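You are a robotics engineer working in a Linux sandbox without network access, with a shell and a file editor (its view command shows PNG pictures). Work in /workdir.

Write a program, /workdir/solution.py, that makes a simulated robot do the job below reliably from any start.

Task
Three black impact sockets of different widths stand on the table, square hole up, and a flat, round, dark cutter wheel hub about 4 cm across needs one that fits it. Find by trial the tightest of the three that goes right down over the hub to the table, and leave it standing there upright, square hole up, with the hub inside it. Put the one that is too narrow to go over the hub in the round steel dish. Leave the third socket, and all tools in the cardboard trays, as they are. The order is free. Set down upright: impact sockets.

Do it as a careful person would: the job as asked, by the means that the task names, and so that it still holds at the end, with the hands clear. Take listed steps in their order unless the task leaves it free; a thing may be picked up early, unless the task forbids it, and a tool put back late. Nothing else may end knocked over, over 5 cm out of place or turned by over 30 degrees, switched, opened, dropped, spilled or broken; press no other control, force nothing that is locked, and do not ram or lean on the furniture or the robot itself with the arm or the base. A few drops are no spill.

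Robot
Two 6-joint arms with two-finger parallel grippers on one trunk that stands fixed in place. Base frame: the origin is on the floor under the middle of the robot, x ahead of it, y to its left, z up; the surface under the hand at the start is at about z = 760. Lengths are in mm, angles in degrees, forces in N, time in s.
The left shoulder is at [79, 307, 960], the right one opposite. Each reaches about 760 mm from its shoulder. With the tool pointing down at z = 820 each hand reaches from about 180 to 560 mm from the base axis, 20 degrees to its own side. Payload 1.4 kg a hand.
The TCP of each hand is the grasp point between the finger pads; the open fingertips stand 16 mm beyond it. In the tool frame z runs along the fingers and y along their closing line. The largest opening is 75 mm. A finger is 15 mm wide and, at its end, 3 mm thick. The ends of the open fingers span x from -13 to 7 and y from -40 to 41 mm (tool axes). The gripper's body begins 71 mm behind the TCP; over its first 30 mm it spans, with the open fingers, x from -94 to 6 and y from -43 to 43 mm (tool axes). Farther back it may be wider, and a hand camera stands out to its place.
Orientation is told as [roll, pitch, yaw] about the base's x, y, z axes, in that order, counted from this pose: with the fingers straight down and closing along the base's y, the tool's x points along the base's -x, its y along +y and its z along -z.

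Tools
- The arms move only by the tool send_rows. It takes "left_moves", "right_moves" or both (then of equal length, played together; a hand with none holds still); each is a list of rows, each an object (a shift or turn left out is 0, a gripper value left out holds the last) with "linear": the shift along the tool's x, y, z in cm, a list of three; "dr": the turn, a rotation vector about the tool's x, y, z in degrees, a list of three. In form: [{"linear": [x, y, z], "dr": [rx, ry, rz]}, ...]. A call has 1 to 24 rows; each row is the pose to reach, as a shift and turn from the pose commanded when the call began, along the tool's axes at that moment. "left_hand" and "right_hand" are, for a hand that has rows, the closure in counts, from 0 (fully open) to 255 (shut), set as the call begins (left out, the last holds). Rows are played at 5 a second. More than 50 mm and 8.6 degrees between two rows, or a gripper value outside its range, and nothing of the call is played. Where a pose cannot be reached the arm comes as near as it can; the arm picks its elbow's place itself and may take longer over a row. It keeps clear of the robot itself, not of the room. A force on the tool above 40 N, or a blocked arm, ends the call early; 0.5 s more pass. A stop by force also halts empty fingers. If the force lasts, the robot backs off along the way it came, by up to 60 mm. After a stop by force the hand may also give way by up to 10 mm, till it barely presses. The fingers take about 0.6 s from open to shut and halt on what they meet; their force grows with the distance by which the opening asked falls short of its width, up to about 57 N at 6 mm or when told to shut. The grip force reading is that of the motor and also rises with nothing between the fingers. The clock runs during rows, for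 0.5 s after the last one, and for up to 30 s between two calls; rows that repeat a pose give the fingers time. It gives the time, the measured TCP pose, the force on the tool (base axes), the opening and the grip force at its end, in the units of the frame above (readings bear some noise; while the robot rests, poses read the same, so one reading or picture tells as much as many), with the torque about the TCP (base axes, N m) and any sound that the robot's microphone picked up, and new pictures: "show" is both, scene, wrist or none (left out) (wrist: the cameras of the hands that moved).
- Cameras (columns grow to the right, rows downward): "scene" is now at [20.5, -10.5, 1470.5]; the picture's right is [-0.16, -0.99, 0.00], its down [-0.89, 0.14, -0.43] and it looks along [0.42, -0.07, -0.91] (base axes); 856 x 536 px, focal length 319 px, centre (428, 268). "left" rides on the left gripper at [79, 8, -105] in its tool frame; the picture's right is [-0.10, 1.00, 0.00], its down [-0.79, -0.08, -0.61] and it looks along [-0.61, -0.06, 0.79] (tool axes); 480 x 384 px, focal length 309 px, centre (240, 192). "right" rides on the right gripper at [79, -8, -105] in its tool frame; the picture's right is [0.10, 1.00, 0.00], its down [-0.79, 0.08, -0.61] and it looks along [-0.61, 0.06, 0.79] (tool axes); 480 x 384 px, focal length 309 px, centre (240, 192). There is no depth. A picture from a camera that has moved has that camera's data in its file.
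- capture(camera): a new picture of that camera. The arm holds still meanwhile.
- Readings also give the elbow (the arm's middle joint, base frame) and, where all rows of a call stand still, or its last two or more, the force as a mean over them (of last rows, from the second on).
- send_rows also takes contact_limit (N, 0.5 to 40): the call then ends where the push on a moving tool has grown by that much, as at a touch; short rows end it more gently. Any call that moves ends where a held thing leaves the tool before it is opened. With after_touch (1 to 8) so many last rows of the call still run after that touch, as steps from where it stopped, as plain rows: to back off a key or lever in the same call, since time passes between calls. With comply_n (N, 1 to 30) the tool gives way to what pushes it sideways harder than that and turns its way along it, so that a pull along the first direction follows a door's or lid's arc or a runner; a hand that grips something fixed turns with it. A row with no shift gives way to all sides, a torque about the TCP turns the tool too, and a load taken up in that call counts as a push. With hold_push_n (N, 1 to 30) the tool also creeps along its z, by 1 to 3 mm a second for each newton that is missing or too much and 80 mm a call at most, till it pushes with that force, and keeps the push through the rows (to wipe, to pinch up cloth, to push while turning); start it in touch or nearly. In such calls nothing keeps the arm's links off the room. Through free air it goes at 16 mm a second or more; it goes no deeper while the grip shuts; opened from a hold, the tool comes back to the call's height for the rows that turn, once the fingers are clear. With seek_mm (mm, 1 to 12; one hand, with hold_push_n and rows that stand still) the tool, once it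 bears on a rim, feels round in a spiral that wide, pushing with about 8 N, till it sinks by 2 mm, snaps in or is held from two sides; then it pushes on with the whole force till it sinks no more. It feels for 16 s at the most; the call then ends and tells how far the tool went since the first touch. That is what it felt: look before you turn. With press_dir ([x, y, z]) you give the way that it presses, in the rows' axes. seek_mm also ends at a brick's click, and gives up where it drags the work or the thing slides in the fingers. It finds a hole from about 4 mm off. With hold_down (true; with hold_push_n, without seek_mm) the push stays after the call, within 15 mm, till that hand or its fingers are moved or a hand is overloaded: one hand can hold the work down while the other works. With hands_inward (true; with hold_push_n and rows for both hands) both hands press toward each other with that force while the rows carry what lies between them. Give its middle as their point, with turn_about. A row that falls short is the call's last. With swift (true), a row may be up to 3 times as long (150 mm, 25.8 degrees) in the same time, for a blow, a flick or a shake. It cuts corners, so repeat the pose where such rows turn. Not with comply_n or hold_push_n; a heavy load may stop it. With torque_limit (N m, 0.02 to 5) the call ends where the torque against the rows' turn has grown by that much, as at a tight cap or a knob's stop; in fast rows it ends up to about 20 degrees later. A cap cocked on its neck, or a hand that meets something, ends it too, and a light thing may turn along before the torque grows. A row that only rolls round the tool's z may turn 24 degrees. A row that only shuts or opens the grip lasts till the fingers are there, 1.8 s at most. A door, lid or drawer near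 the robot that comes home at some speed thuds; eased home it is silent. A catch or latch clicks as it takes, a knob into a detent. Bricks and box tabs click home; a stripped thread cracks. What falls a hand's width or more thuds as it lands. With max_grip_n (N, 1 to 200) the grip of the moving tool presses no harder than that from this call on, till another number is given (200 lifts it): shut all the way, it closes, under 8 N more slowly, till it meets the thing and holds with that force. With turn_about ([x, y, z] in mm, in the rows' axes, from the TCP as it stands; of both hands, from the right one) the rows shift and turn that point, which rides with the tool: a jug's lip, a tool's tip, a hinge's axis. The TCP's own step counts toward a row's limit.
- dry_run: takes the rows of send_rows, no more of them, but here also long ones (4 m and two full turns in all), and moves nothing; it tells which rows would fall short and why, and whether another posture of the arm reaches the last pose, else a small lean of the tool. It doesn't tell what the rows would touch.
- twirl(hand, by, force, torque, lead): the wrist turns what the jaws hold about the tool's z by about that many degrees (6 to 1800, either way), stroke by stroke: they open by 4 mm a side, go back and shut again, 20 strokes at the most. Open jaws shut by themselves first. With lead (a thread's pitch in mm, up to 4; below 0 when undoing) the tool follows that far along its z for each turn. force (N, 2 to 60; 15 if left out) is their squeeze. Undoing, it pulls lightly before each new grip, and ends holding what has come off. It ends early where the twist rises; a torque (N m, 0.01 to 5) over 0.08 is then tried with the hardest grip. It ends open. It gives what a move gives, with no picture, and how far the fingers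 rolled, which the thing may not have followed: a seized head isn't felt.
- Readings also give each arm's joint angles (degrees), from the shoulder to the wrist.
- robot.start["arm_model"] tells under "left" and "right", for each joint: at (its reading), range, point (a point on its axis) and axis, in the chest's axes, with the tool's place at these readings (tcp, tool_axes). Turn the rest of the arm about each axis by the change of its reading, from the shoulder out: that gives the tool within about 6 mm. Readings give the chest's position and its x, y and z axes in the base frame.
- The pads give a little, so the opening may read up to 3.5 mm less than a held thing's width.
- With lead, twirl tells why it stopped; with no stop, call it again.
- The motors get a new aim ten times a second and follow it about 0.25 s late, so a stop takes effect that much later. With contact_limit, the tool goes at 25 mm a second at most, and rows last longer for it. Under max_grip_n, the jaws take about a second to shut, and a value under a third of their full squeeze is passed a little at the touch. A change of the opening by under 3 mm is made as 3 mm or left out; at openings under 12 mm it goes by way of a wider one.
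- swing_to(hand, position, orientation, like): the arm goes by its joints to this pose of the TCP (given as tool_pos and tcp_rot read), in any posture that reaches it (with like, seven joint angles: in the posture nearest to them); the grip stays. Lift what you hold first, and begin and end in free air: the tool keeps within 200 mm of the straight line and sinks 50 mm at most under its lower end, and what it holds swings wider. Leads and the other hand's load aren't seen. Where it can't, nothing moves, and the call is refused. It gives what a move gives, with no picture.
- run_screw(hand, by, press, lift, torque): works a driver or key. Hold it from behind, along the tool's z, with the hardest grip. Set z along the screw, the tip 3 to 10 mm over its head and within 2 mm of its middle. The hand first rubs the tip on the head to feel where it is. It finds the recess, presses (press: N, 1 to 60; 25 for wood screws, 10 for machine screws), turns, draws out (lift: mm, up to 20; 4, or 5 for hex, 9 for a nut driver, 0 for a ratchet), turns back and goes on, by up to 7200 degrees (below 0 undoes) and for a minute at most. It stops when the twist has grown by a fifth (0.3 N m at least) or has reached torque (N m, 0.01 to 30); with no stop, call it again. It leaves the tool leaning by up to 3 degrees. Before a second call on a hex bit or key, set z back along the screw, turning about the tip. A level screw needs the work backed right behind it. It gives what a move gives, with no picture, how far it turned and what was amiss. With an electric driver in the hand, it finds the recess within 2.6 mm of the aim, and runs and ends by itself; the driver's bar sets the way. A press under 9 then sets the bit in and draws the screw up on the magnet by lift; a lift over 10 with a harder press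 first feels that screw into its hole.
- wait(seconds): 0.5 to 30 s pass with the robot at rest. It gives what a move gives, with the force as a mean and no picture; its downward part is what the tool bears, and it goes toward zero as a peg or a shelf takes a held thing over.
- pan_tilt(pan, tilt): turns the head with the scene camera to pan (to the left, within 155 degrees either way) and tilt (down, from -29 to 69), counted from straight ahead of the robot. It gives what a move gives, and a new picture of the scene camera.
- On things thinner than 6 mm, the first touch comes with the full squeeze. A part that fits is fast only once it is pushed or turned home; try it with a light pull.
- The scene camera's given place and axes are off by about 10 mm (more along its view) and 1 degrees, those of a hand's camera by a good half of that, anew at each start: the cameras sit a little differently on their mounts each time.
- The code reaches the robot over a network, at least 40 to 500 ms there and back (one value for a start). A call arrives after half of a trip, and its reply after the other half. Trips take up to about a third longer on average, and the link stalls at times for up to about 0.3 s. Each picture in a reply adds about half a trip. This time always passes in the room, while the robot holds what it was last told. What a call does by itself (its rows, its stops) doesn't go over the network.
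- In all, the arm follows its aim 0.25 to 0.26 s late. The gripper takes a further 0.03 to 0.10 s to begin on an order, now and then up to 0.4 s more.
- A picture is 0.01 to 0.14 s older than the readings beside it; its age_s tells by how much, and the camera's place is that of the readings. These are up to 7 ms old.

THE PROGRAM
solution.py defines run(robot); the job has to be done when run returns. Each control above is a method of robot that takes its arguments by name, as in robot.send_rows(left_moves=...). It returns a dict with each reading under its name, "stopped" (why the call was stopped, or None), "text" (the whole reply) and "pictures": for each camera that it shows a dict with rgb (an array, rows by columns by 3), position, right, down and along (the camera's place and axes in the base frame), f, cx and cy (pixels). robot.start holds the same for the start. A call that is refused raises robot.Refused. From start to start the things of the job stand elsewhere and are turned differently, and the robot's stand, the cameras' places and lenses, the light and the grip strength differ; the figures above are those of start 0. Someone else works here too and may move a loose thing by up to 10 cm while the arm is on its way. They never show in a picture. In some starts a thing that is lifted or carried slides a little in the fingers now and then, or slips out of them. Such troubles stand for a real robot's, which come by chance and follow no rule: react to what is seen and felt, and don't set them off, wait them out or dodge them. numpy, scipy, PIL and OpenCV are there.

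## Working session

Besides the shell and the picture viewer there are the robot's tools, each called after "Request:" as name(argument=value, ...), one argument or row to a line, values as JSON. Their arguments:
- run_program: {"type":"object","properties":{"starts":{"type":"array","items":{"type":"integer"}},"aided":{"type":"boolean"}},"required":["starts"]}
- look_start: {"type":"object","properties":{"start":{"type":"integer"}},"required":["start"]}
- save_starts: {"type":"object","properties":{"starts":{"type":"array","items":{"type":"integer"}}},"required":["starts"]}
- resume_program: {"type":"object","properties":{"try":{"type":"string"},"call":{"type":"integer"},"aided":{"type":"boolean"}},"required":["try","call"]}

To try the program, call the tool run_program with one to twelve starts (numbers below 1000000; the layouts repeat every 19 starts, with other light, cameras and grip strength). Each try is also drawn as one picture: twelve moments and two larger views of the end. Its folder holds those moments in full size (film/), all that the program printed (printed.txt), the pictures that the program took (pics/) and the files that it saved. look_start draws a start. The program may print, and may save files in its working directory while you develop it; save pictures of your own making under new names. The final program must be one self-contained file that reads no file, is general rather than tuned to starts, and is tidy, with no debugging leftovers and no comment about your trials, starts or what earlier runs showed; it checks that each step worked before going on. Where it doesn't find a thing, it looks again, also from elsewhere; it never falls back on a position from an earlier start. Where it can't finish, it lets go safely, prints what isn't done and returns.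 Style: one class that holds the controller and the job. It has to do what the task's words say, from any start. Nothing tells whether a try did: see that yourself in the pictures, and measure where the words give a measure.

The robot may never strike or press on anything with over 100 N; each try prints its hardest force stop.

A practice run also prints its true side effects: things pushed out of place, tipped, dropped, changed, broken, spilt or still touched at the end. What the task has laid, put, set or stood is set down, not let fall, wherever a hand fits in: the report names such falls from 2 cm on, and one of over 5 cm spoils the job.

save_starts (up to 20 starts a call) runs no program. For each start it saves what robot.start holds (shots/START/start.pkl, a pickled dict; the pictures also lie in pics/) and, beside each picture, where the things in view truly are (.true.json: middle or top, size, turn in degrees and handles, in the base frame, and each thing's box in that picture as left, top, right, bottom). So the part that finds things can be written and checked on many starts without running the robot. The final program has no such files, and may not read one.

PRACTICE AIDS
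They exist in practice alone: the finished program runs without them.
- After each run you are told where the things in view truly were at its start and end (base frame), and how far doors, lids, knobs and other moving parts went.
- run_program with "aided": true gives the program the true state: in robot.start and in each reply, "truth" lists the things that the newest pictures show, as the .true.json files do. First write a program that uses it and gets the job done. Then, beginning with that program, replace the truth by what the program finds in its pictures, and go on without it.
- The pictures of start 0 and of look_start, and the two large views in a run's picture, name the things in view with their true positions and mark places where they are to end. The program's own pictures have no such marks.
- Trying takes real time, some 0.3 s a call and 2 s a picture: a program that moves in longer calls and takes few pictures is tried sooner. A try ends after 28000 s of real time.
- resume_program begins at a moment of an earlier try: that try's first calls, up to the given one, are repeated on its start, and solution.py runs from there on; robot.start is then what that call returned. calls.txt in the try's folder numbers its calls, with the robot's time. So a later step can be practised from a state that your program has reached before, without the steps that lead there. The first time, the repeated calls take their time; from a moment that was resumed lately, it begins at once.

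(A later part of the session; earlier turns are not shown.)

View /tmp/z.png

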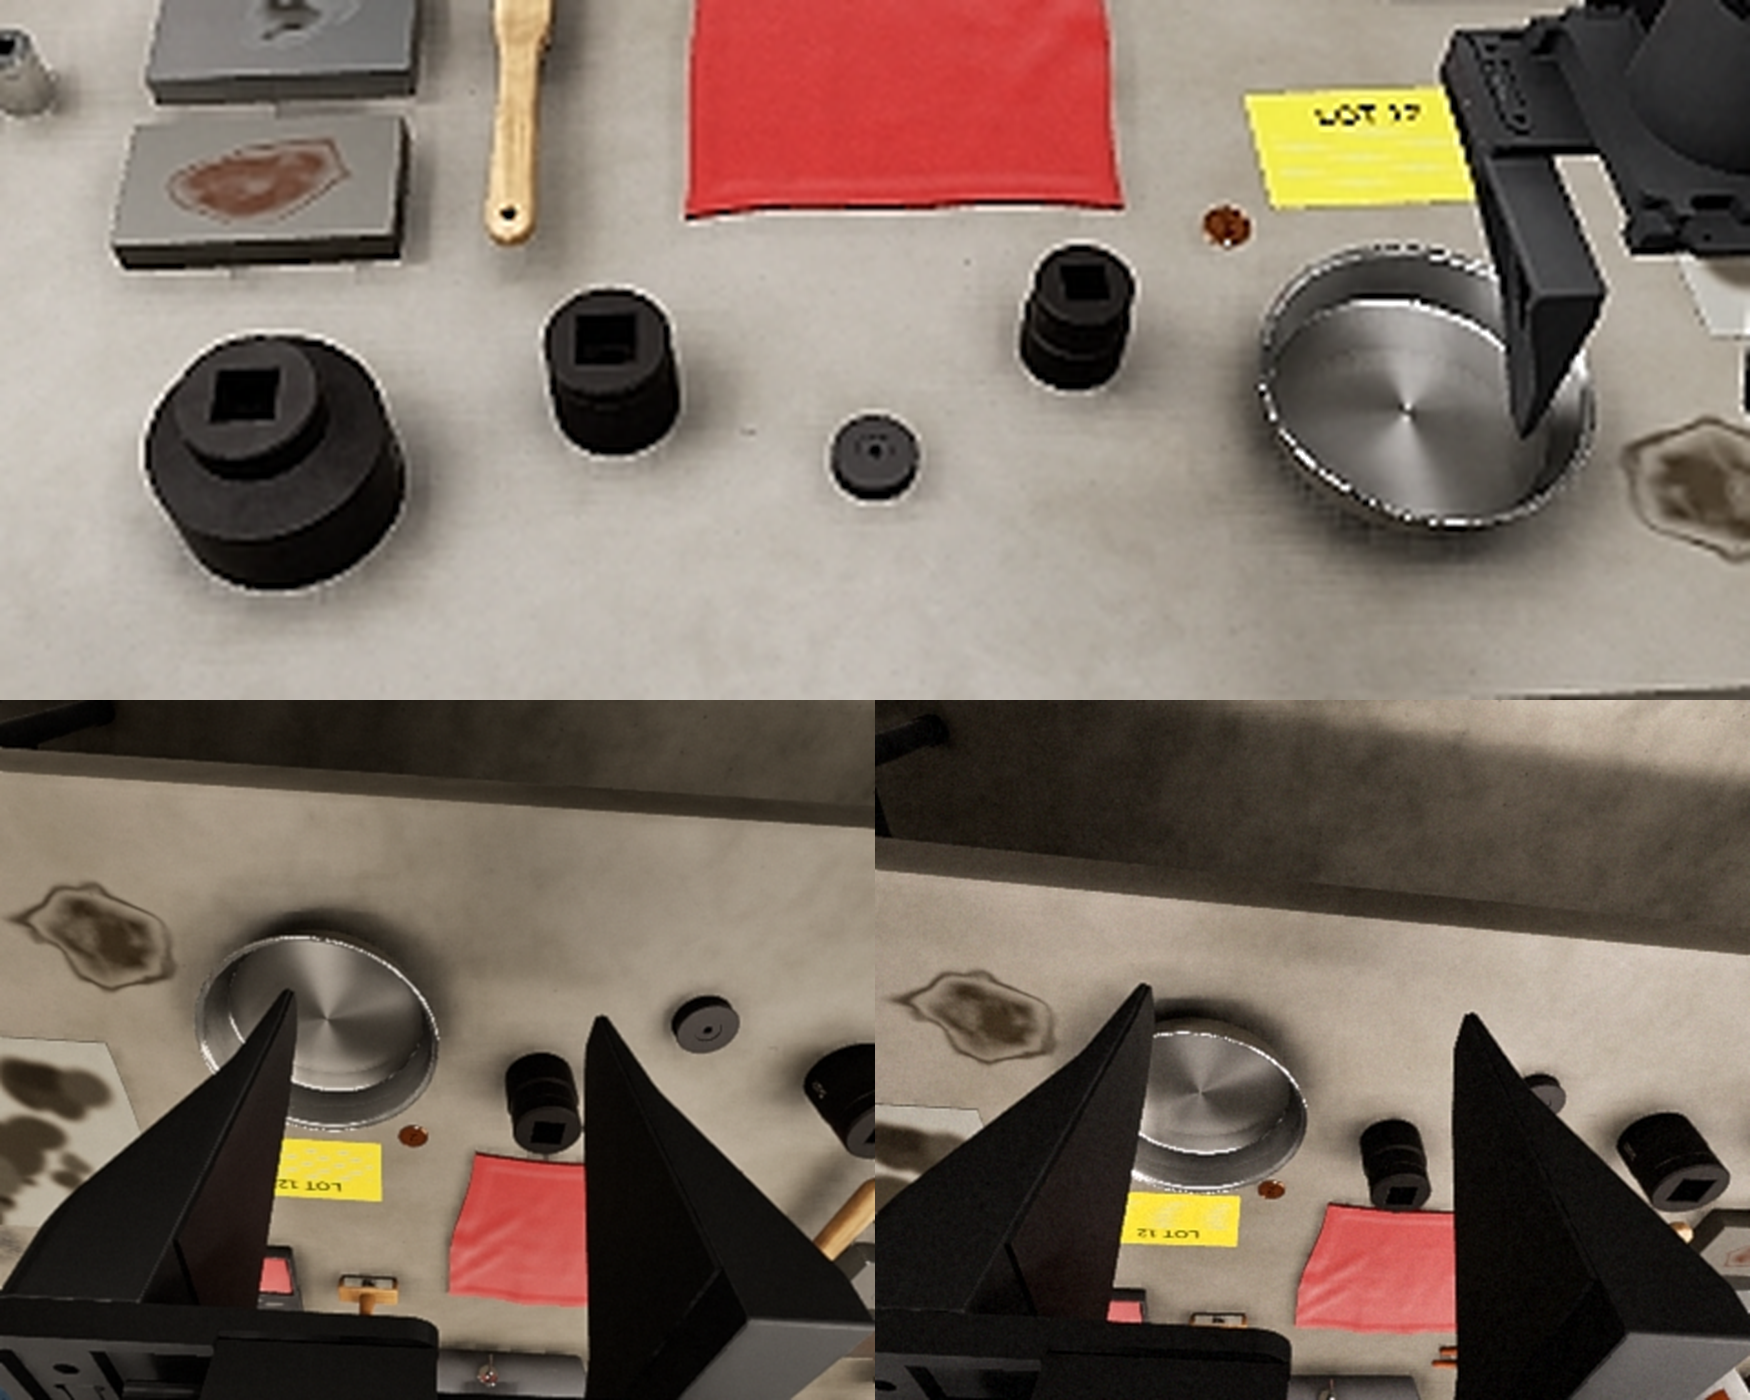

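```bash
mkdir -p /workdir/dev; cd /workdir/dev; cat > kin.py <<'EOF'
import numpy as np, pickle
from scipy.spatial.transform import Rotation as Rot
from scipy.optimize import least_squares
R0=np.diag([-1.,1,-1])
def rpy2R(r): return Rot.from_euler('xyz',r,degrees=True).as_matrix()@R0
def R2rpy(R): return Rot.from_matrix(R@R0).as_euler('xyz',degrees=True)
class Arm:
    def __init__(s,start,side):
        m=start['arm_model'][side]; s.m=m
        s.idx=[0,1,3,4,5,6]
        s.c=np.array(start['chest position'])
        s.at=np.array(m['at'])[s.idx]; s.rng=np.array(m['range'])[s.idx]
        s.pt=np.array(m['point'])[s.idx]+s.c; s.ax=np.array(m['axis'])[s.idx]
        s.ax/=np.linalg.norm(s.ax,axis=1)[:,None]
        s.p0=np.array(m['tcp'])+s.c; s.R0=Rot.from_matrix(np.array(m['tool_axes']).T).as_matrix()
    def fk(s,q,all=False):
        R=np.eye(3);t=np.zeros(3);pts=[];axs=[]
        for i in range(6):
            pts.append(R@s.pt[i]+t);axs.append(R@s.ax[i])
            Ri=Rot.from_rotvec(s.ax[i]*np.radians(q[i]-s.at[i])).as_matrix()
            t=t+R@(s.pt[i]-Ri@s.pt[i]);R=R@Ri
        if all: return R@s.p0+t,R@s.R0,np.array(pts),np.array(axs)
        return R@s.p0+t,R@s.R0
    def ik(s,p,R,q0=None):
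        def f(q):
            a,B=s.fk(q); return np.r_[a-p,200*Rot.from_matrix(B@R.T).as_rotvec()]
        r=least_squares(f,s.at if q0 is None else q0,bounds=(s.rng[:,0],s.rng[:,1]))
        return r.x,np.linalg.norm(r.fun)
def pose(head,tilt):
    return Rot.from_euler('z',head,degrees=True).as_matrix()@Rot.from_euler('y',-tilt,degrees=True).as_matrix()@R0
if __name__=='__main__':
    import json
    s=pickle.load(open('../shots/0/start.pkl','rb'))
    A={k:Arm(s,k) for k in('left','right')}
    print(rpy2R(s['left_tcp_rot']).round(4),A['left'].R0.round(4))
    a=A['right']
    for tilt in range(0,80,10):
        best=0
        for r in range(300,780,5):
            q,e=a.ik(np.array([60+r,-300,800.]),pose(0,tilt))
            if e<0.5: best=(r,q.round())
        print(tilt,best,'cam z',(pose(0,tilt)@[79,0,-105]).round())
    for i in range(19):
        t={o['name']:o for o in json.load(open(f'../shots/{i}/pics/000_scene.true.json'))['things']}
        print(i,[(n[:5],[int(np.hypot(t[n]['centre'][0]-60,t[n]['centre'][1]-y)) for y in(300,-300)]) for n in['large impact socket','cutter wheel hub','loose impact socket','steel parts dish']])
EOF
python3 kin.py
```

```text
[[-1.     -0.0034 -0.007 ]
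 [-0.0035  0.9999  0.0139]
 [ 0.007   0.014  -0.9999]] [[-1.     -0.0031 -0.0064]
 [-0.0032  0.9999  0.0131]
 [ 0.0063  0.0131 -0.9999]]
0 (485, array([ 0., 78., 21., 82., 90.,  0.])) cam z [-79.   0. 105.]
10 (525, array([ 0., 75., 25., 70., 90.,  0.])) cam z [-96.   0.  90.]
20 (570, array([ 0., 78., 20., 62., 90.,  0.])) cam z [-110.    0.   72.]
30 (610, array([ 0., 76., 27., 47., 90.,  0.])) cam z [-121.    0.   51.]
40 (655, array([ 0., 84., 14., 42., 90.,  0.])) cam z [-128.    0.   30.]
50 (690, array([ 0., 83., 22., 25., 90.,  0.])) cam z [-131.    0.    7.]
60 (720, array([ 0., 85., 25., 10., 90.,  0.])) cam z [-130.    0.  -16.]
70 (745, array([ 0., 91., 20., -1., 90.,  0.])) cam z [-126.    0.  -38.]
0 [('large', [487, 567]), ('cutte', [524, 463]), ('loose', [636, 474]), ('steel', [721, 400])]
1 [('large', [487, 567]), ('cutte', [524, 463]), ('loose', [636, 474]), ('steel', [721, 400])]
2 [('large', [643, 786]), ('cutte', [640, 686]), ('loose', [738, 696]), ('steel', [781, 608])]
3 [('large', [486, 707]), ('cutte', [483, 594]), ('loose', [583, 583]), ('steel', [636, 474])]
4 [('large', [512, 637]), ('cutte', [532, 532]), ('loose', [640, 538]), ('steel', [710, 452])]
5 [('large', [466, 601]), ('cutte', [492, 492]), ('loose', [602, 492]), ('steel', [680, 403])]
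6 [('large', [530, 778]), ('cutte', [512, 665]), ('loose', [604, 651]), ('steel', [640, 538])]
7 [('large', [532, 606]), ('cutte', [562, 506]), ('loose', [672, 522]), ('steel', [750, 450])]
8 [('large', [670, 730]), ('cutte', [686, 640]), ('loose', [790, 667]), ('steel', [848, 600])]
9 [('large', [431, 714]), ('cutte', [417, 595]), ('loose', [514, 570]), ('steel', [565, 447])]
10 [('large', [532, 606]), ('cutte', [562, 506]), ('loose', [672, 522]), ('steel', [750, 450])]
11 [('large', [532, 606]), ('cutte', [562, 506]), ('loose', [672, 522]), ('steel', [750, 450])]
12 [('large', [512, 637]), ('cutte', [532, 532]), ('loose', [640, 538]), ('steel', [710, 452])]
13 [('large', [486, 707]), ('cutte', [483, 594]), ('loose', [583, 583]), ('steel', [636, 474])]
14 [('large', [512, 637]), ('cutte', [532, 532]), ('loose', [640, 538]), ('steel', [710, 452])]
15 [('large', [594, 746]), ('cutte', [595, 643]), ('loose', [694, 650]), ('steel', [743, 559])]
16 [('large', [497, 671]), ('cutte', [506, 562]), ('loose', [610, 559]), ('steel', [672, 460])]
17 [('large', [532, 606]), ('cutte', [562, 506]), ('loose', [672, 522]), ('steel', [750, 450])]
18 [('large', [466, 601]), ('cutte', [492, 492]), ('loose', [602, 492]), ('steel', [680, 403])]
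```

```bash
cd /workdir/dev; cat > base.py <<'EOF'
import numpy as np, pickle
from scipy.spatial.transform import Rotation as Rot
R0=np.diag([-1.,1,-1])
def rpy2R(r): return Rot.from_euler('xyz',r,degrees=True).as_matrix()@R0
def R2rpy(R): return Rot.from_matrix(R@R0).as_euler('xyz',degrees=True)
def pose(head,tilt):
    return Rot.from_euler('z',head,degrees=True).as_matrix()@Rot.from_euler('y',-tilt,degrees=True).as_matrix()@R0
class B:
    def __init__(s,robot):
        s.r=robot; s.last=robot.start; s.log=[('start',robot.start)]
        s.cmd={k:s.read(k) for k in('left','right')}
        s.base={'left':np.array([60,300.]),'right':np.array([60,-300.])}
    def read(s,k): return np.array(s.last[k+'_tool_pos']),rpy2R(s.last[k+'_tcp_rot'])
    def head(s,k,p): d=np.array(p[:2])-s.base[k]; return np.degrees(np.arctan2(d[1],d[0]))
    def note(s,tag,r,k=None):
        s.last=r; s.log.append((tag,r))
        if k:
            p,R=s.read(k); cp,cR=s.cmd[k]
            print(tag,'t',r['t'],'pos',p,'err',(p-cp).round(1),'rot err',np.degrees(Rot.from_matrix(R@cR.T).as_rotvec()).round(1),'F',r[k+'_contact_force'],'T',r[k+'_ft_torque'],'w',r[k+'_gripper_width'],r[k+'_grasp_force'],'q',r[k+'_joint angles'],r['stopped'])
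        return r
    def go(s,k,p,R=None,step=30,turn=6,hold=0,tag='',hand=None,**kw):
        cp,cR=s.cmd[k]; R=cR if R is None else R; p=np.array(p,float)
        d=cR.T@(p-cp); w=np.degrees(Rot.from_matrix(cR.T@R).as_rotvec())
        n=int(max(1,np.ceil(np.linalg.norm(d)/step),np.ceil(np.linalg.norm(w)/turn))); n=min(n,24-hold)
        rows=[{'linear':list(map(float,d*f/10)),'dr':list(map(float,w*f))} for f in list(np.arange(1,n+1)/n)+[1]*hold]
        a={k+'_moves':rows,**kw}
        if hand is not None: a[k+'_hand']=hand
        r=s.r.send_rows(**a); s.cmd[k]=(p,R)
        return s.note(tag,r,k)
    def cap(s,c,tag=''):
        return s.note(tag,s.r.capture(camera=c))
    def truth(s,name):
        for t,r in reversed(s.log):
            for o in r.get('truth',[]) or []:
                if o['name'].startswith(name): return np.array(o['centre'])
    def save(s): pickle.dump(s.log,open('log.pkl','wb'))
EOF
cat > e1.py <<'EOF'
def run(robot):
    b=B(robot)
    try:
        print(type(robot.start['truth']), robot.start['truth'])
        c=b.truth('large'); hub=b.truth('cutter')
        k='left'; h=b.head(k,c); R=pose(h,30); z=R[:,2]
        g=np.array([c[0],c[1],795.])
        r=b.go(k,g-z*60+[0,0,90],R,tag='a',show='both'); print(r['text']); print(r.keys())
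        b.go(k,g-z*80,R,tag='b',show='wrist')
        b.go(k,g-z*50,R,tag='c',show='wrist')
        b.go('right',[330,-200,860],pose(b.head('right',c),55),tag='r',show='wrist')
        r=b.go(k,g,R,step=10,tag='d',show='both')
        r=b.go(k,g,R,hand=255,hold=5,tag='grip',show='both'); print(r['text'])
        b.cap('right','rg')
        r=b.go(k,g+[0,0,40],R,step=10,tag='lift',show='both');print(r['truth'])
        b.cap('right','rl')
        R2=pose(-60,70)
        r=b.go(k,[420,20,1000],R2,tag='show',show='both');print(r['truth'])
        r=b.go('right',[430,-70,900],pose(35,80),tag='r2',show='both');print(r['truth'])
        r=b.go(k,[420,20,1000],pose(-60,95),tag='show',show='both');print(r['truth'])
        b.cap('right','rl')
    finally: b.save()
EOF
cat base.py e1.py > ../solution.py
```

```text
(no output)
```

Request:
run_program(
  starts=[0],
  aided=true,
)

```text
start 0: the program ran to its end; ended at 22 s after 13 calls; force stops 0; side effects: socket large tipped; socket large is still touched; picture: runs/002_start0/film.png
truly, at the start (base frame, mm): large impact socket middle [490.0, 70.0, 788.0], turned -90.0 degrees; cutter wheel hub middle [450.0, -50.0, 767.0], turned -90.0 degrees; loose impact socket middle [510.0, -150.0, 788.0], turned -90.0 degrees; dish top [460.0, -300.0, 774.0], turned -90.0 degrees; giant impact socket middle [450.0, 220.0, 802.0], turned -90.0 degrees; steel parts dish middle [460.0, -300.0, 781.0], turned -90.0 degrees; coin middle [580.0, -240.0, 761.0], turned -90.0 degrees; lot ticket middle [630.0, -330.0, 760.0], turned -90.0 degrees; steel bench block middle [620.0, 250.0, 771.0], turned -90.0 degrees; flat screwdriver middle [695.0, 590.0, 776.0], turned 0.0 degrees; chrome socket middle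 [700.0, 390.0, 780.0], turned -90.0 degrees
truly, at the end (base frame, mm): large impact socket middle [415.0, 20.0, 934.0], turned -130.0 degrees; cutter wheel hub middle [450.0, -50.0, 767.0], turned -90.0 degrees; giant impact socket middle [450.0, 220.0, 802.0], turned -90.0 degrees; steel parts dish middle [460.0, -300.0, 781.0], turned -90.0 degrees; coin middle [580.0, -240.0, 761.0], turned -90.0 degrees; microfibre cloth middle [712.0, -82.0, 763.0], its own corners [[598.0, 36.0, 763.0], [593.0, -189.0, 763.0], [819.0, -195.0, 763.0], [824.0, 29.0, 764.0]], 100% lying open; steel bench block middle [620.0, 250.0, 771.0], turned -90.0 degrees; lot ticket middle [630.0, -330.0, 760.0], turned -90.0 degrees; wire brush middle [700.0, 120.0, 780.0], turned 0.0 degrees; machinist riser block middle [730.0, 250.0, 771.0], turned -90.0 degrees; rubber stamp middle [810.0, -280.0, 799.0], turned -90.0 degrees
truly, parts that move: pliers handle turns from 0 (shut) to 32 (open) degrees: 1.2 at the start, 1.2 to 1.2 on the way, 1.2 at the end
700.0, 120.0, 780.0], 'size': [266.0, 30.0, 40.0], 'yaw': 0.0, 'tilt': 0, 'foot_top_z': [760.0, 800.0], 'handles': [[624.0, 120.0, 793.0]]}, {'name': 'machinist riser block', 'centre': [730.0, 250.0, 771.0], 'size': [140.0, 80.0, 22.0], 'yaw': -90.0, 'tilt': 0, 'foot_top_z': [760.0, 782.0]}, {'name': 'rubber stamp', 'centre': [810.0, -280.0, 799.0], 'size': [62.0, 32.0, 78.0], 'yaw': -90.0, 'tilt': 0, 'foot_top_z': [760.0, 838.0], 'handles': [[810.0, -280.0, 821.0]]}]
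show t 21.5 pos [410.1  25.4 943.6] err [ -9.9   5.4 -56.4] rot err [ 6.  11.2  0.7] F [0.8, -1.7, -6.7] T [0.11, -0.01, 0.12] w 59.4 56.7 q [26.1, 13.4, 0.0, 144.3, -60.8, 57.1, 2.8] None
[{'name': 'large impact socket', 'centre': [415.0, 20.0, 934.0], 'size': [60.0, 60.0, 56.0], 'yaw': -130.0, 'tilt': 55, 'foot_top_z': [884.0, 985.0]}, {'name': 'cutter wheel hub', 'centre': [450.0, -50.0, 767.0], 'size': [39.0, 39.0, 14.0], 'yaw': -90.0, 'tilt': 0, 'foot_top_z': [760.0, 774.0]}, {'name': 'giant impact socket', 'centre': [450.0, 220.0, 802.0], 'size': [104.0, 104.0, 84.0], 'yaw': -90.0, 'tilt': 0, 'foot_top_z': [760.0, 844.0]}, {'name': 'steel parts dish', 'centre': [460.0, -300.0, 781.0], 'size': [150.0, 146.0, 42.0], 'yaw': -90.0, 'tilt': 0, 'foot_top_z': [760.0, 802.0]}, {'name': 'coin', 'centre': [580.0, -240.0, 761.0], 'size': [24.0, 24.0, 2.0], 'yaw': -90.0, 'tilt': 0, 'foot_top_z': [760.0, 762.0]}, {'name': 'microfibre cloth', 'centre': [712.0, -82.0, 763.0], 'corners': [[824.0, 29.0, 764.0], [598.0, 36.0, 763.0], [593.0, -189.0, 763.0], [819.0, -195.0, 763.0]], 'top_z': 765.0, 'own_corners': [[598.0, 36.0, 763.0], [593.0, -189.0, 763.0], [819.0, -195.0, 763.0], [824.0, 29.0, 764.0]], 'lies_open': 1.0}, {'name': 'steel bench block', 'centre': [620.0, 250.0, 771.0], 'size': [140.0, 80.0, 22.0], 'yaw': -90.0, 'tilt': 0, 'foot_top_z': [760.0, 782.0]}, {'name': 'lot ticket', 'centre': [630.0, -330.0, 760.0], 'size': [127.0, 76.0, 1.0], 'yaw': -90.0, 'tilt': 0, 'foot_top_z': [760.0, 761.0]}, {'name': 'wire brush', 'centre': [700.0, 120.0, 780.0], 'size': [266.0, 30.0, 40.0], 'yaw': 0.0, 'tilt': 0, 'foot_top_z': [760.0, 800.0], 'handles': [[624.0, 120.0, 793.0]]}, {'name': 'machinist riser block', 'centre': [730.0, 250.0, 771.0], 'size': [140.0, 80.0, 22.0], 'yaw': -90.0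, 'tilt': 0, 'foot_top_z': [760.0, 782.0]}, {'name': 'rubber stamp', 'centre': [810.0, -280.0, 799.0], 'size': [62.0, 32.0, 78.0], 'yaw': -90.0, 'tilt': 0, 'foot_top_z': [760.0, 838.0], 'handles': [[810.0, -280.0, 821.0]]}]
```

```bash
cd /workdir/runs/002_start0; ls . pics film; cat calls.txt; grep -v "^\[{" printed.txt | cut -c1-400
```

```text
.:
calls.txt
film
film.png
log.pkl
pics
printed.txt
solution.py

film:
00_0s.png
01_3s.png
02_9s.png
03_9s.png
04_11s.png
05_13s.png
06_15s.png
07_18s.png
08_20s.png
09_20s.png
10_22s.png
11_22s.png

pics:
000_left.json
000_left.png
000_right.json
000_right.png
000_scene.json
000_scene.png
001_left.json
001_left.png
001_scene.json
001_scene.png
002_left.json
002_left.png
003_left.json
003_left.png
004_right.json
004_right.png
006_left.json
006_left.png
006_scene.json
006_scene.png
007_left.json
007_left.png
007_scene.json
007_scene.png
008_right.json
008_right.png
009_left.json
009_left.png
009_scene.json
009_scene.png
010_right.json
010_right.png
011_left.json
011_left.png
011_scene.json
011_scene.png
012_right.json
012_right.png
012_scene.json
012_scene.png
013_left.json
013_left.png
013_scene.json
013_scene.png
014_right.json
014_right.png
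1 3.3 s send_rows
2 4.7 s send_rows
3 5.9 s send_rows
4 9.0 s send_rows
5 10.7 s send_rows
6 12.9 s send_rows
7 13.2 s capture
8 14.8 s send_rows
9 15.1 s capture
10 17.7 s send_rows
11 19.7 s send_rows
12 21.5 s send_rows
13 21.9 s capture
<class 'list'> [{'name': 'large impact socket', 'centre': [490.0, 70.0, 788.0], 'size': [60.0, 60.0, 56.0], 'yaw': -90.0, 'tilt': 0, 'foot_top_z': [760.0, 816.0]}, {'name': 'cutter wheel hub', 'centre': [450.0, -50.0, 767.0], 'size': [39.0, 39.0, 14.0], 'yaw': -90.0, 'tilt': 0, 'foot_top_z': [760.0, 774.0]}, {'name': 'loose impact socket', 'centre': [510.0, -150.0, 788.0], 'size': [50.0, 50.0, 56.
a t 3.3 pos [462.8  86.9 937.8] err [-0.7  2.8  0.8] rot err [-0.1  0.4 -0.1] F [1.8, -1.2, 1.0] T [0.05, 0.08, 0.0] w 75.1 0.1 q [27.7, 23.4, 0.0, 88.1, 38.8, 89.5, -0.3] None
t: 3.3
left_tool_pos: [462.8, 86.9, 937.8]
left_tcp_rot: [-0.3, -29.7, -28.1]
left_contact_force: [1.8, -1.2, 1.0]
left_ft_torque: [0.05, 0.08, 0.0]
left_gripper_width: 75.1
left_grasp_force: 0.1
left_joint angles: [27.7, 23.4, 0.0, 88.1, 38.8, 89.5, -0.3]
left_elbow: [171.0, 242.0, 1201.8]
right_tool_pos: [323.8, -224.8, 972.6]
right_tcp_rot: [0.5, 0.0, -0.1]
right_contact_force: [0.4, -0.2, 0.3]
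right_ft_torque: [-0.04, 0.02, 0.0]
right_gripper_width: 75.1
right_grasp_force: 0.1
right_joint angles: [13.5, 9.6, 0.0, 95.8, 74.4, 89.5, 13.6]
right_elbow: [122.0, -284.9, 1219.9]
left joints allow a turn about the tool's z of: [120.0, -120.0]
chest position: [0.0, -0.0, 960.0]
chest axes: [[1.0, 0.0, 0.0], [0.0, 1.0, 0.0], [0.0, 0.0, 1.0]]
head pan, tilt: [-9.0, 64.8]
dict_keys(['stopped', 'text', 't', 'left_tool_pos', 'left_tcp_rot', 'left_contact_force', 'left_ft_torque', 'left_gripper_width', 'left_grasp_force', 'left_joint angles', 'left_elbow', 'right_tool_pos', 'right_tcp_rot', 'right_contact_force', 'right_ft_torque', 'right_gripper_width', 'right_grasp_force', 'right_joint angles', 'right_elbow', "left joints allow a turn about the tool's z of", 'chest 
b t 4.7 pos [456.4  88.9 870.6] err [1.7 0.  6.3] rot err [-0.6 -0.5 -0.1] F [-0.2, 0.3, 1.5] T [0.02, 0.11, -0.05] w 75.1 0.1 q [27.9, 25.2, 0.0, 101.7, 22.4, 89.6, -0.2] None
c t 5.9 pos [464.9  84.1 840.2] err [-3.1  2.3  1.9] rot err [-0.   0.5 -0.2] F [-5.3, 3.4, 1.0] T [0.01, 0.08, -0.07] w 75.1 0.1 q [27.9, 30.6, 0.0, 100.6, 19.1, 89.6, -0.2] None
r t 9.0 pos [ 332.3 -200.3  863.3] err [ 2.3 -0.3  3.3] rot err [-0.1 -0.2 -0.4] F [-0.2, 1.4, 3.2] T [-0.01, 0.13, -0.09] w 75.1 0.0 q [8.6, -15.9, 0.0, 162.7, -17.5, 64.6, -19.6] None
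d t 10.7 pos [487.6  71.1 797.9] err [-2.4  1.1  2.9] rot err [-0.2  0.2 -0.2] F [-5.2, 2.7, 0.6] T [0.0, 0.04, -0.03] w 75.1 0.1 q [28.1, 40.0, 0.0, 95.8, 14.3, 89.6, -0.2] None
grip t 12.9 pos [487.1  69.  798.5] err [-2.9 -1.   3.5] rot err [-0.5  0.5 -0.4] F [-2.3, 1.2, 1.1] T [-0.18, -0.02, -0.11] w 59.4 57.0 q [28.1, 40.1, 0.0, 95.5, 14.6, 89.2, 0.0] None
t: 12.9
left_tool_pos: [487.1, 69.0, 798.5]
left_tcp_rot: [-0.8, -29.8, -28.1]
left_contact_force: [-2.3, 1.2, 1.1]
left_mean force: [-2.48, 1.92, 0.97]
left_ft_torque: [-0.18, -0.02, -0.11]
left_gripper_width: 59.4
left_grasp_force: 57.0
left_joint angles: [28.1, 40.1, 0.0, 95.5, 14.6, 89.2, 0.0]
left_elbow: [228.2, 210.0, 1162.0]
right_tool_pos: [332.1, -200.4, 863.1]
right_tcp_rot: [-0.3, -55.0, 40.5]
right_contact_force: [0.3, 0.5, 1.6]
right_mean force: [-0.24, 1.12, 1.95]
right_ft_torque: [0.01, 0.05, -0.07]
right_gripper_width: 75.1
right_grasp_force: 0.2
right_joint angles: [8.6, -15.9, 0.0, 162.8, -17.5, 64.6, -19.6]
right_elbow: [7.9, -308.0, 1214.1]
left joints allow a turn about the tool's z of: [120.0, -120.0]
chest position: [0.0, -0.0, 960.0]
chest axes: [[1.0, 0.0, 0.0], [0.0, 1.0, 0.0], [0.0, 0.0, 1.0]]
head pan, tilt: [-9.0, 64.8]
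lift t 14.8 pos [470.8  78.7 802.4] err [-19.2   8.7 -32.6] rot err [ 2.1  5.  -0.2] F [-0.6, 0.7, -8.4] T [-0.15, -0.1, -0.07] w 59.4 56.6 q [28.1, 39.4, 0.0, 94.1, 21.9, 89.4, 0.0] None
show t 17.7 pos [403.9  35.1 945. ] err [-16.1  15.1 -55. ] rot err [6.7 9.9 2. ] F [7.3, -3.9, -6.8] T [0.14, 0.06, 0.13] w 59.4 57.2 q [28.7, 5.0, 0.0, 125.4, -5.4, 63.1, -11.7] None
r2 t 19.7 pos [428.  -72.  899.4] err [-2.  -2.  -0.6] rot err [-0.6  0.2  0.1] F [-2.8, -2.9, -0.9] T [-0.03, 0.01, 0.07] w 75.1 0.0 q [29.9, 16.4, 0.0, 151.4, -67.2, 84.9, -1.3] None
show t 21.5 pos [410.1  25.4 943.6] err [ -9.9   5.4 -56.4] rot err [ 6.  11.2  0.7] F [0.8, -1.7, -6.7] T [0.11, -0.01, 0.12] w 59.4 56.7 q [26.1, 13.4, 0.0, 144.3, -60.8, 57.1, 2.8] None
```

View /workdir/runs/002_start0/film.png

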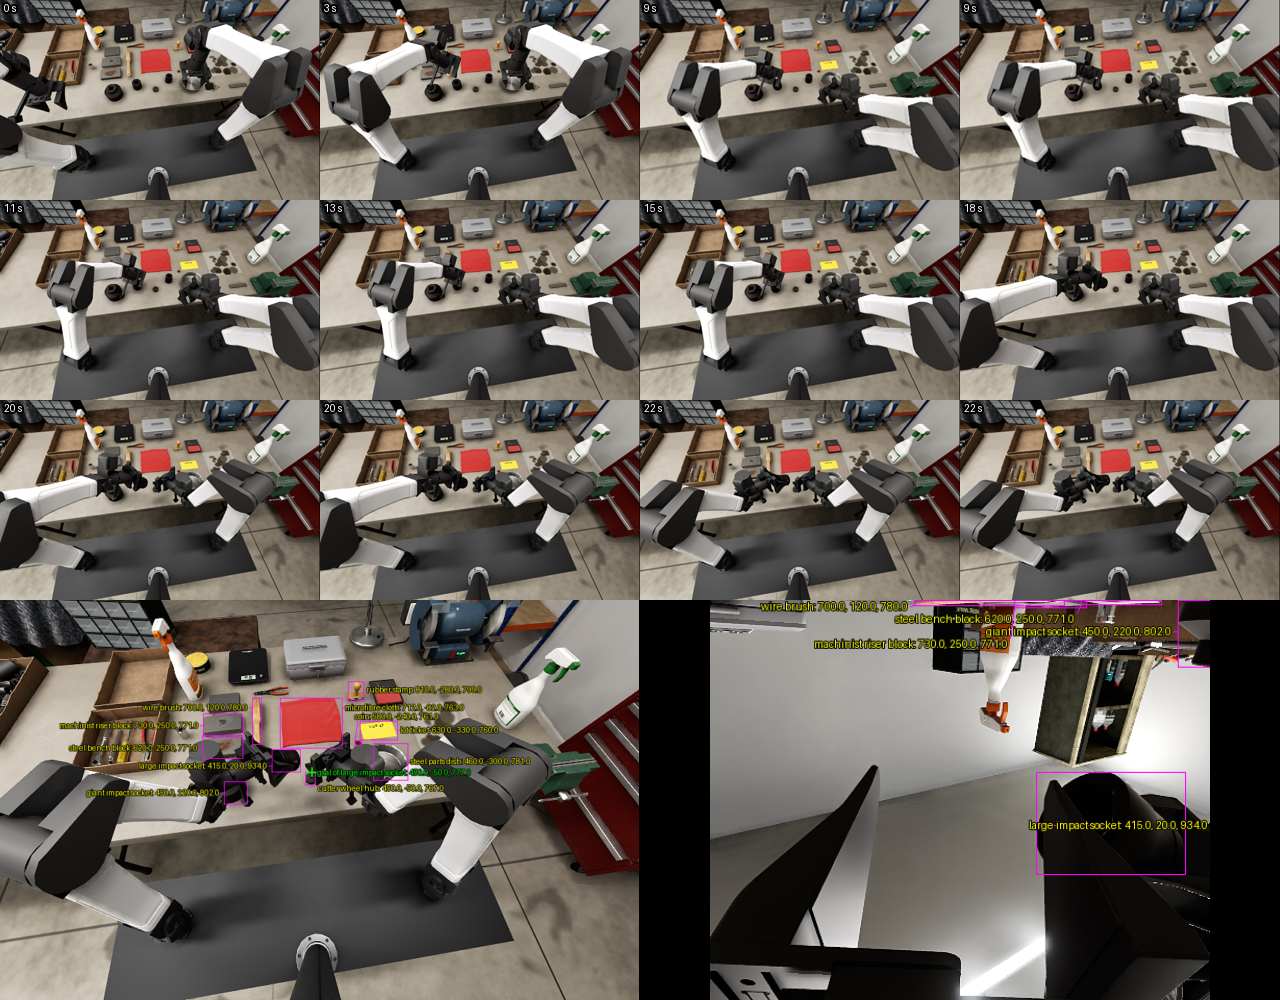

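```bash
cd /workdir/dev; cat > mont.py <<'EOF'
import sys
from PIL import Image, ImageDraw
import numpy as np
def mont(files,out,cols=3,scale=1.0,gamma=1.0):
    ims=[Image.open(f).convert('RGB') for f in files]
    w=int(max(i.width for i in ims)*scale);h=int(max(i.height for i in ims)*scale)
    W=Image.new('RGB',(w*cols,h*((len(ims)+cols-1)//cols)))
    for j,i in enumerate(ims):
        if gamma!=1: i=Image.fromarray((255*(np.array(i)/255.)**gamma).astype('uint8'))
        i=i.resize((int(i.width*scale),int(i.height*scale)),Image.LANCZOS); ImageDraw.Draw(i).text((3,3),files[j].split('/')[-1],fill=(255,255,0))
        W.paste(i,((j%cols)*w,(j//cols)*h))
    W.save(out)
if __name__=='__main__':
    mont(sys.argv[4:],'/tmp/m.png',int(sys.argv[1]),float(sys.argv[2]),float(sys.argv[3]))
EOF
cd ../runs/002_start0/pics; python3 /workdir/dev/mont.py 3 1.1 0.7 001_left.png 002_left.png 003_left.png 006_left.png 007_left.png 009_left.png 008_right.png 012_right.png 013_left.png
```

```text
(no output)
```

View /tmp/m.png

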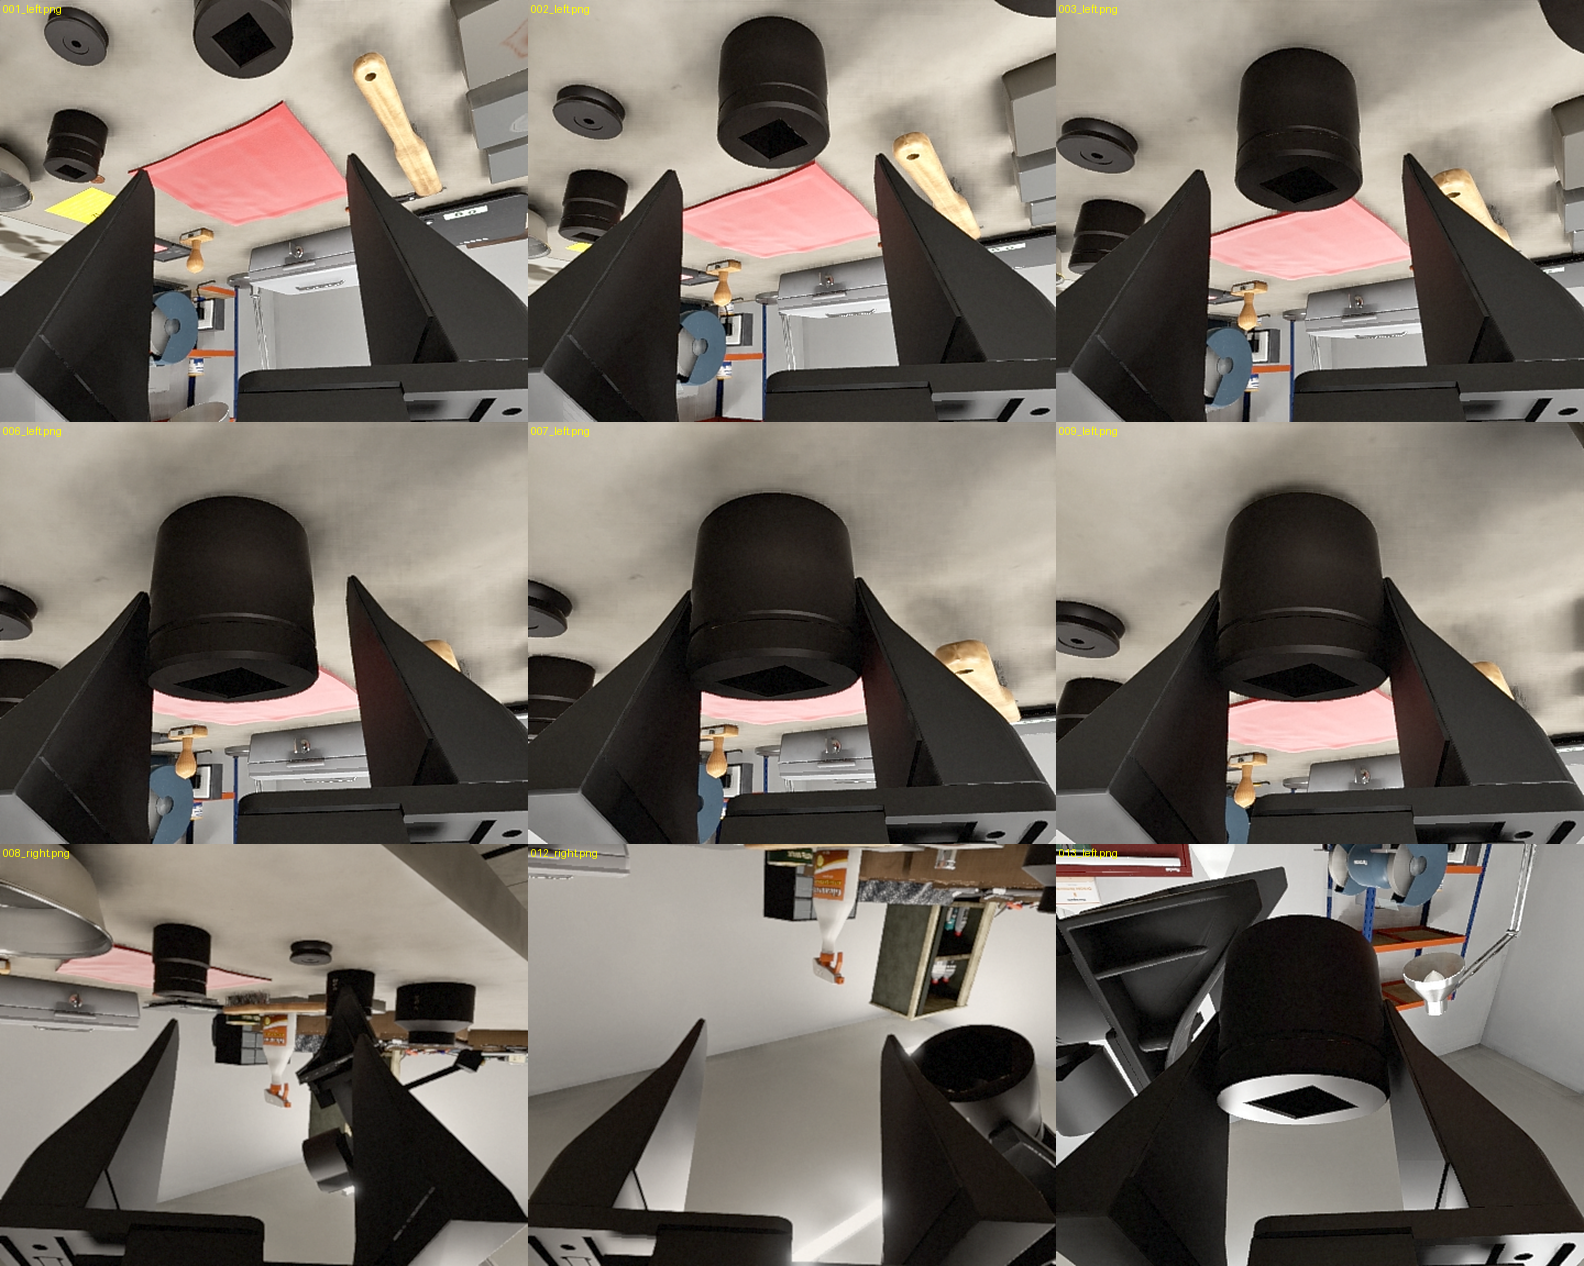

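```bash
cd /workdir/runs/002_start0/pics; python3 -c "
from PIL import Image
import numpy as np
a=np.array(Image.open('012_right.png').convert('RGB').crop((330,140,480,290)))/255.
a=Image.fromarray((255*np.clip(a*5,0,1)**0.7).astype('uint8')).resize((750,750),Image.BICUBIC)
b=np.array(Image.open('002_left.png').convert('RGB').crop((10,55,110,155)))/255.
b=Image.fromarray((255*np.clip(b,0,1)**0.6).astype('uint8')).resize((750,750),Image.BICUBIC)
c=np.array(Image.open('008_right.png').convert('RGB').crop((120,50,440,180)))/255.
c=Image.fromarray((255*np.clip(c,0,1)**0.6).astype('uint8')).resize((1500,610),Image.BICUBIC)
W=Image.new('RGB',(1500,1360));W.paste(a,(0,0));W.paste(b,(750,0));W.paste(c,(0,750));W.save('/tmp/z.png')"
```

```text
(no output)
```

View /tmp/z.png

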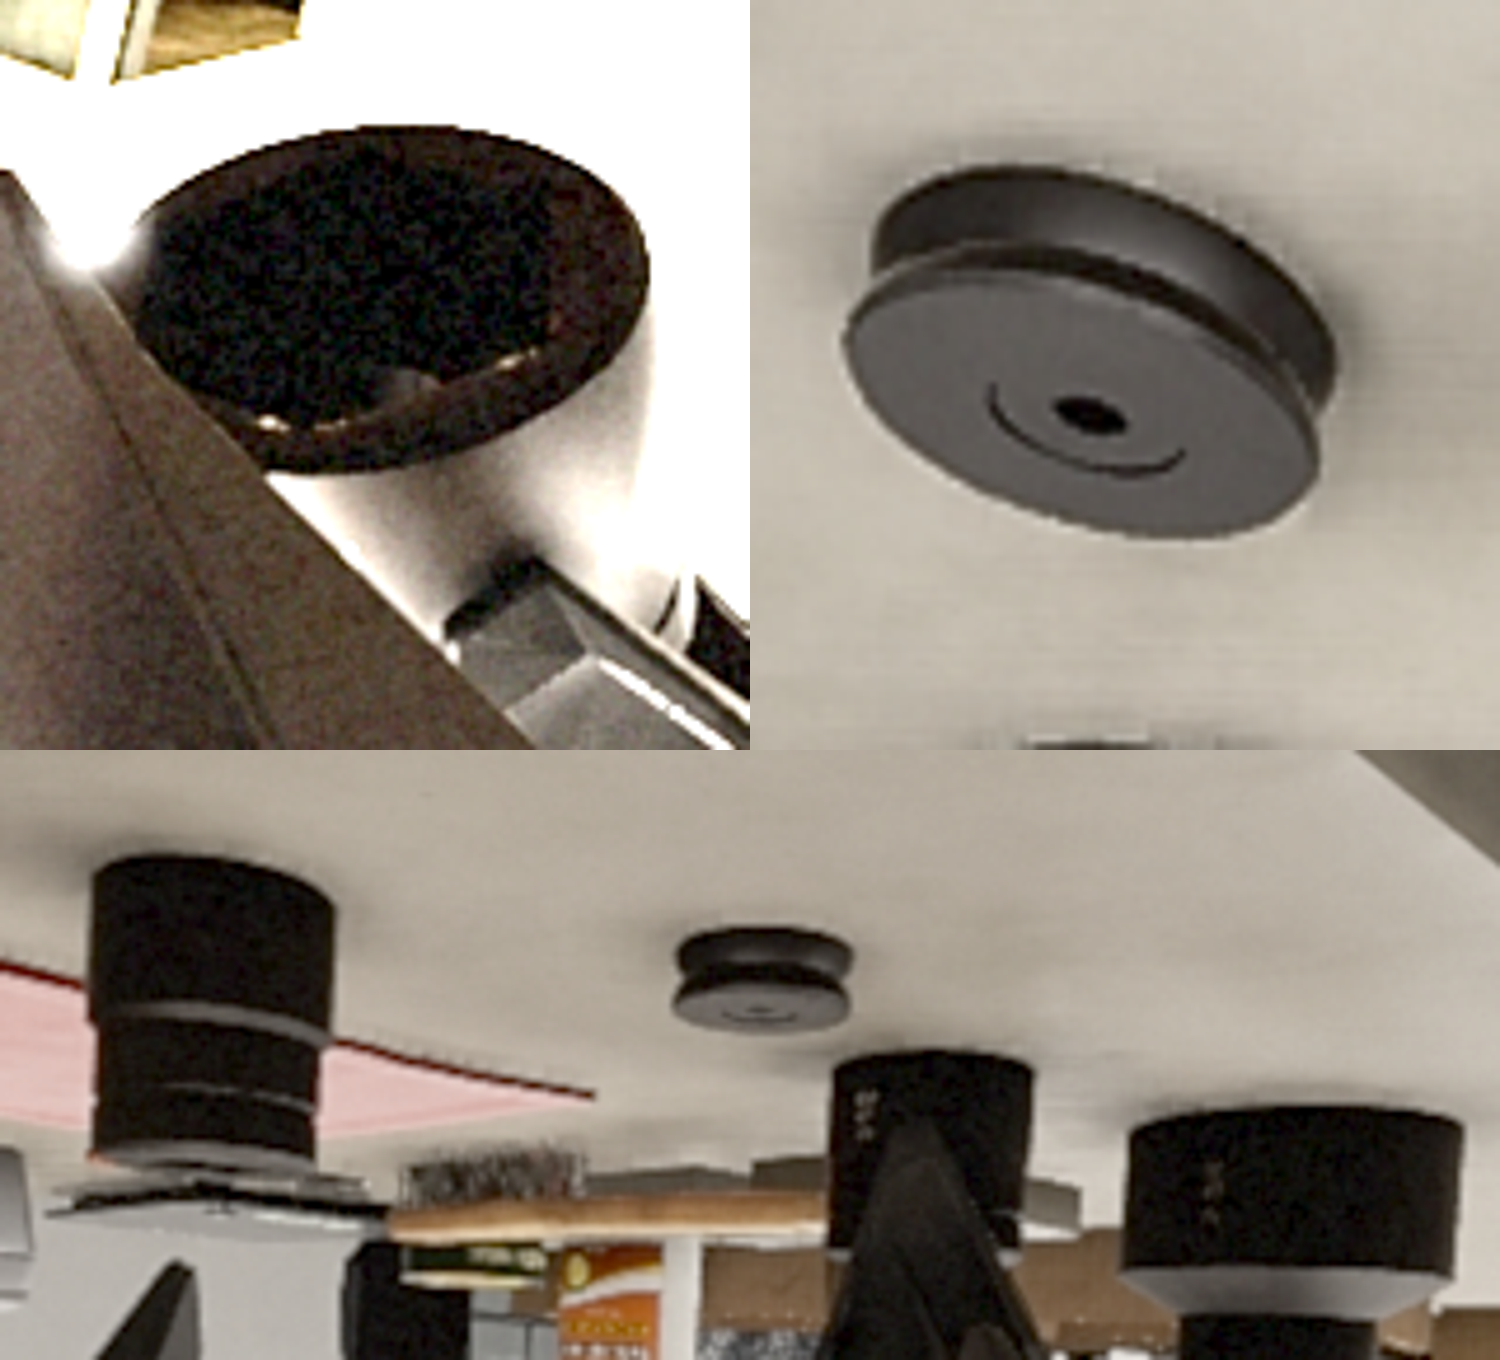

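```bash
cd /workdir/dev; cat > chk.py <<'EOF'
import pickle,numpy as np,sys
from kin import *
np.set_printoptions(precision=2,suppress=True,linewidth=200)
L=pickle.load(open(sys.argv[1],'rb'))
st=L[0][1]
for k in('left','right'):
    a=Arm(st,k)
    for t,r in L:
        q=np.array(r[k+'_joint angles'])[a.idx]; p,R=a.fk(q)
        P=np.array(r[k+'_tool_pos']);RR=rpy2R(r[k+'_tcp_rot'])
        qi,e=a.ik(P,RR,q)
        print(k,t,p-P,np.degrees(Rot.from_matrix(R@RR.T).as_rotvec()),qi-q)
    p,R,pts,axs=a.fk(np.array([0,0,90,0,90,0.]),True); print(p,R,pts,axs,sep='\n')
for t,r in L:
    for c,pic in r.get('pictures',{}).items():
        if c=='scene':continue
        P=np.array(r[c+'_tool_pos']);RR=rpy2R(r[c+'_tcp_rot'])
        print(t,c,RR.T@(pic['position']-P),(RR.T@np.array([pic['right'],pic['down'],pic['along']]).T).T.ravel().round(3).tolist(),pic['age_s'])
EOF
python3 chk.py ../runs/002_start0/log.pkl
```

```text
left start [0.03 0.21 0.42] [-0.05 -0.1   0.  ] [ 0.09  0.05  0.06 -0.03  0.09  0.08]
left a [0.07 0.29 0.06] [-0.02  0.01  0.04] [ 0.05  0.02 -0.02  0.    0.02 -0.01]
left b [0.17 0.07 0.15] [ 0.01 -0.01 -0.02] [ 0.02 -0.01  0.04 -0.03  0.    0.04]
left c [0.4  0.24 0.35] [-0.04 -0.1   0.08] [ 0.04  0.06 -0.04  0.09 -0.03 -0.03]
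left r [0.74 0.06 0.78] [-0.04 -0.1   0.08] [ 0.04  0.02  0.12 -0.04 -0.03 -0.03]
left d [-0.05 -0.45  0.35] [ 0.01 -0.01 -0.12] [-0.05  0.01  0.07 -0.08  0.02  0.07]
left grip [0.19 0.3  0.07] [-0. -0.  0.] [ 0.04  0.01  0.01 -0.01  0.02  0.04]Traceback (most recent call last):
  File "/workdir/dev/chk.py", line 9, in <module>
    q=np.array(r[k+'_joint angles'])[a.idx]; p,R=a.fk(q)
               ~^^^^^^^^^^^^^^^^^^^
KeyError: 'left_joint angles'
```

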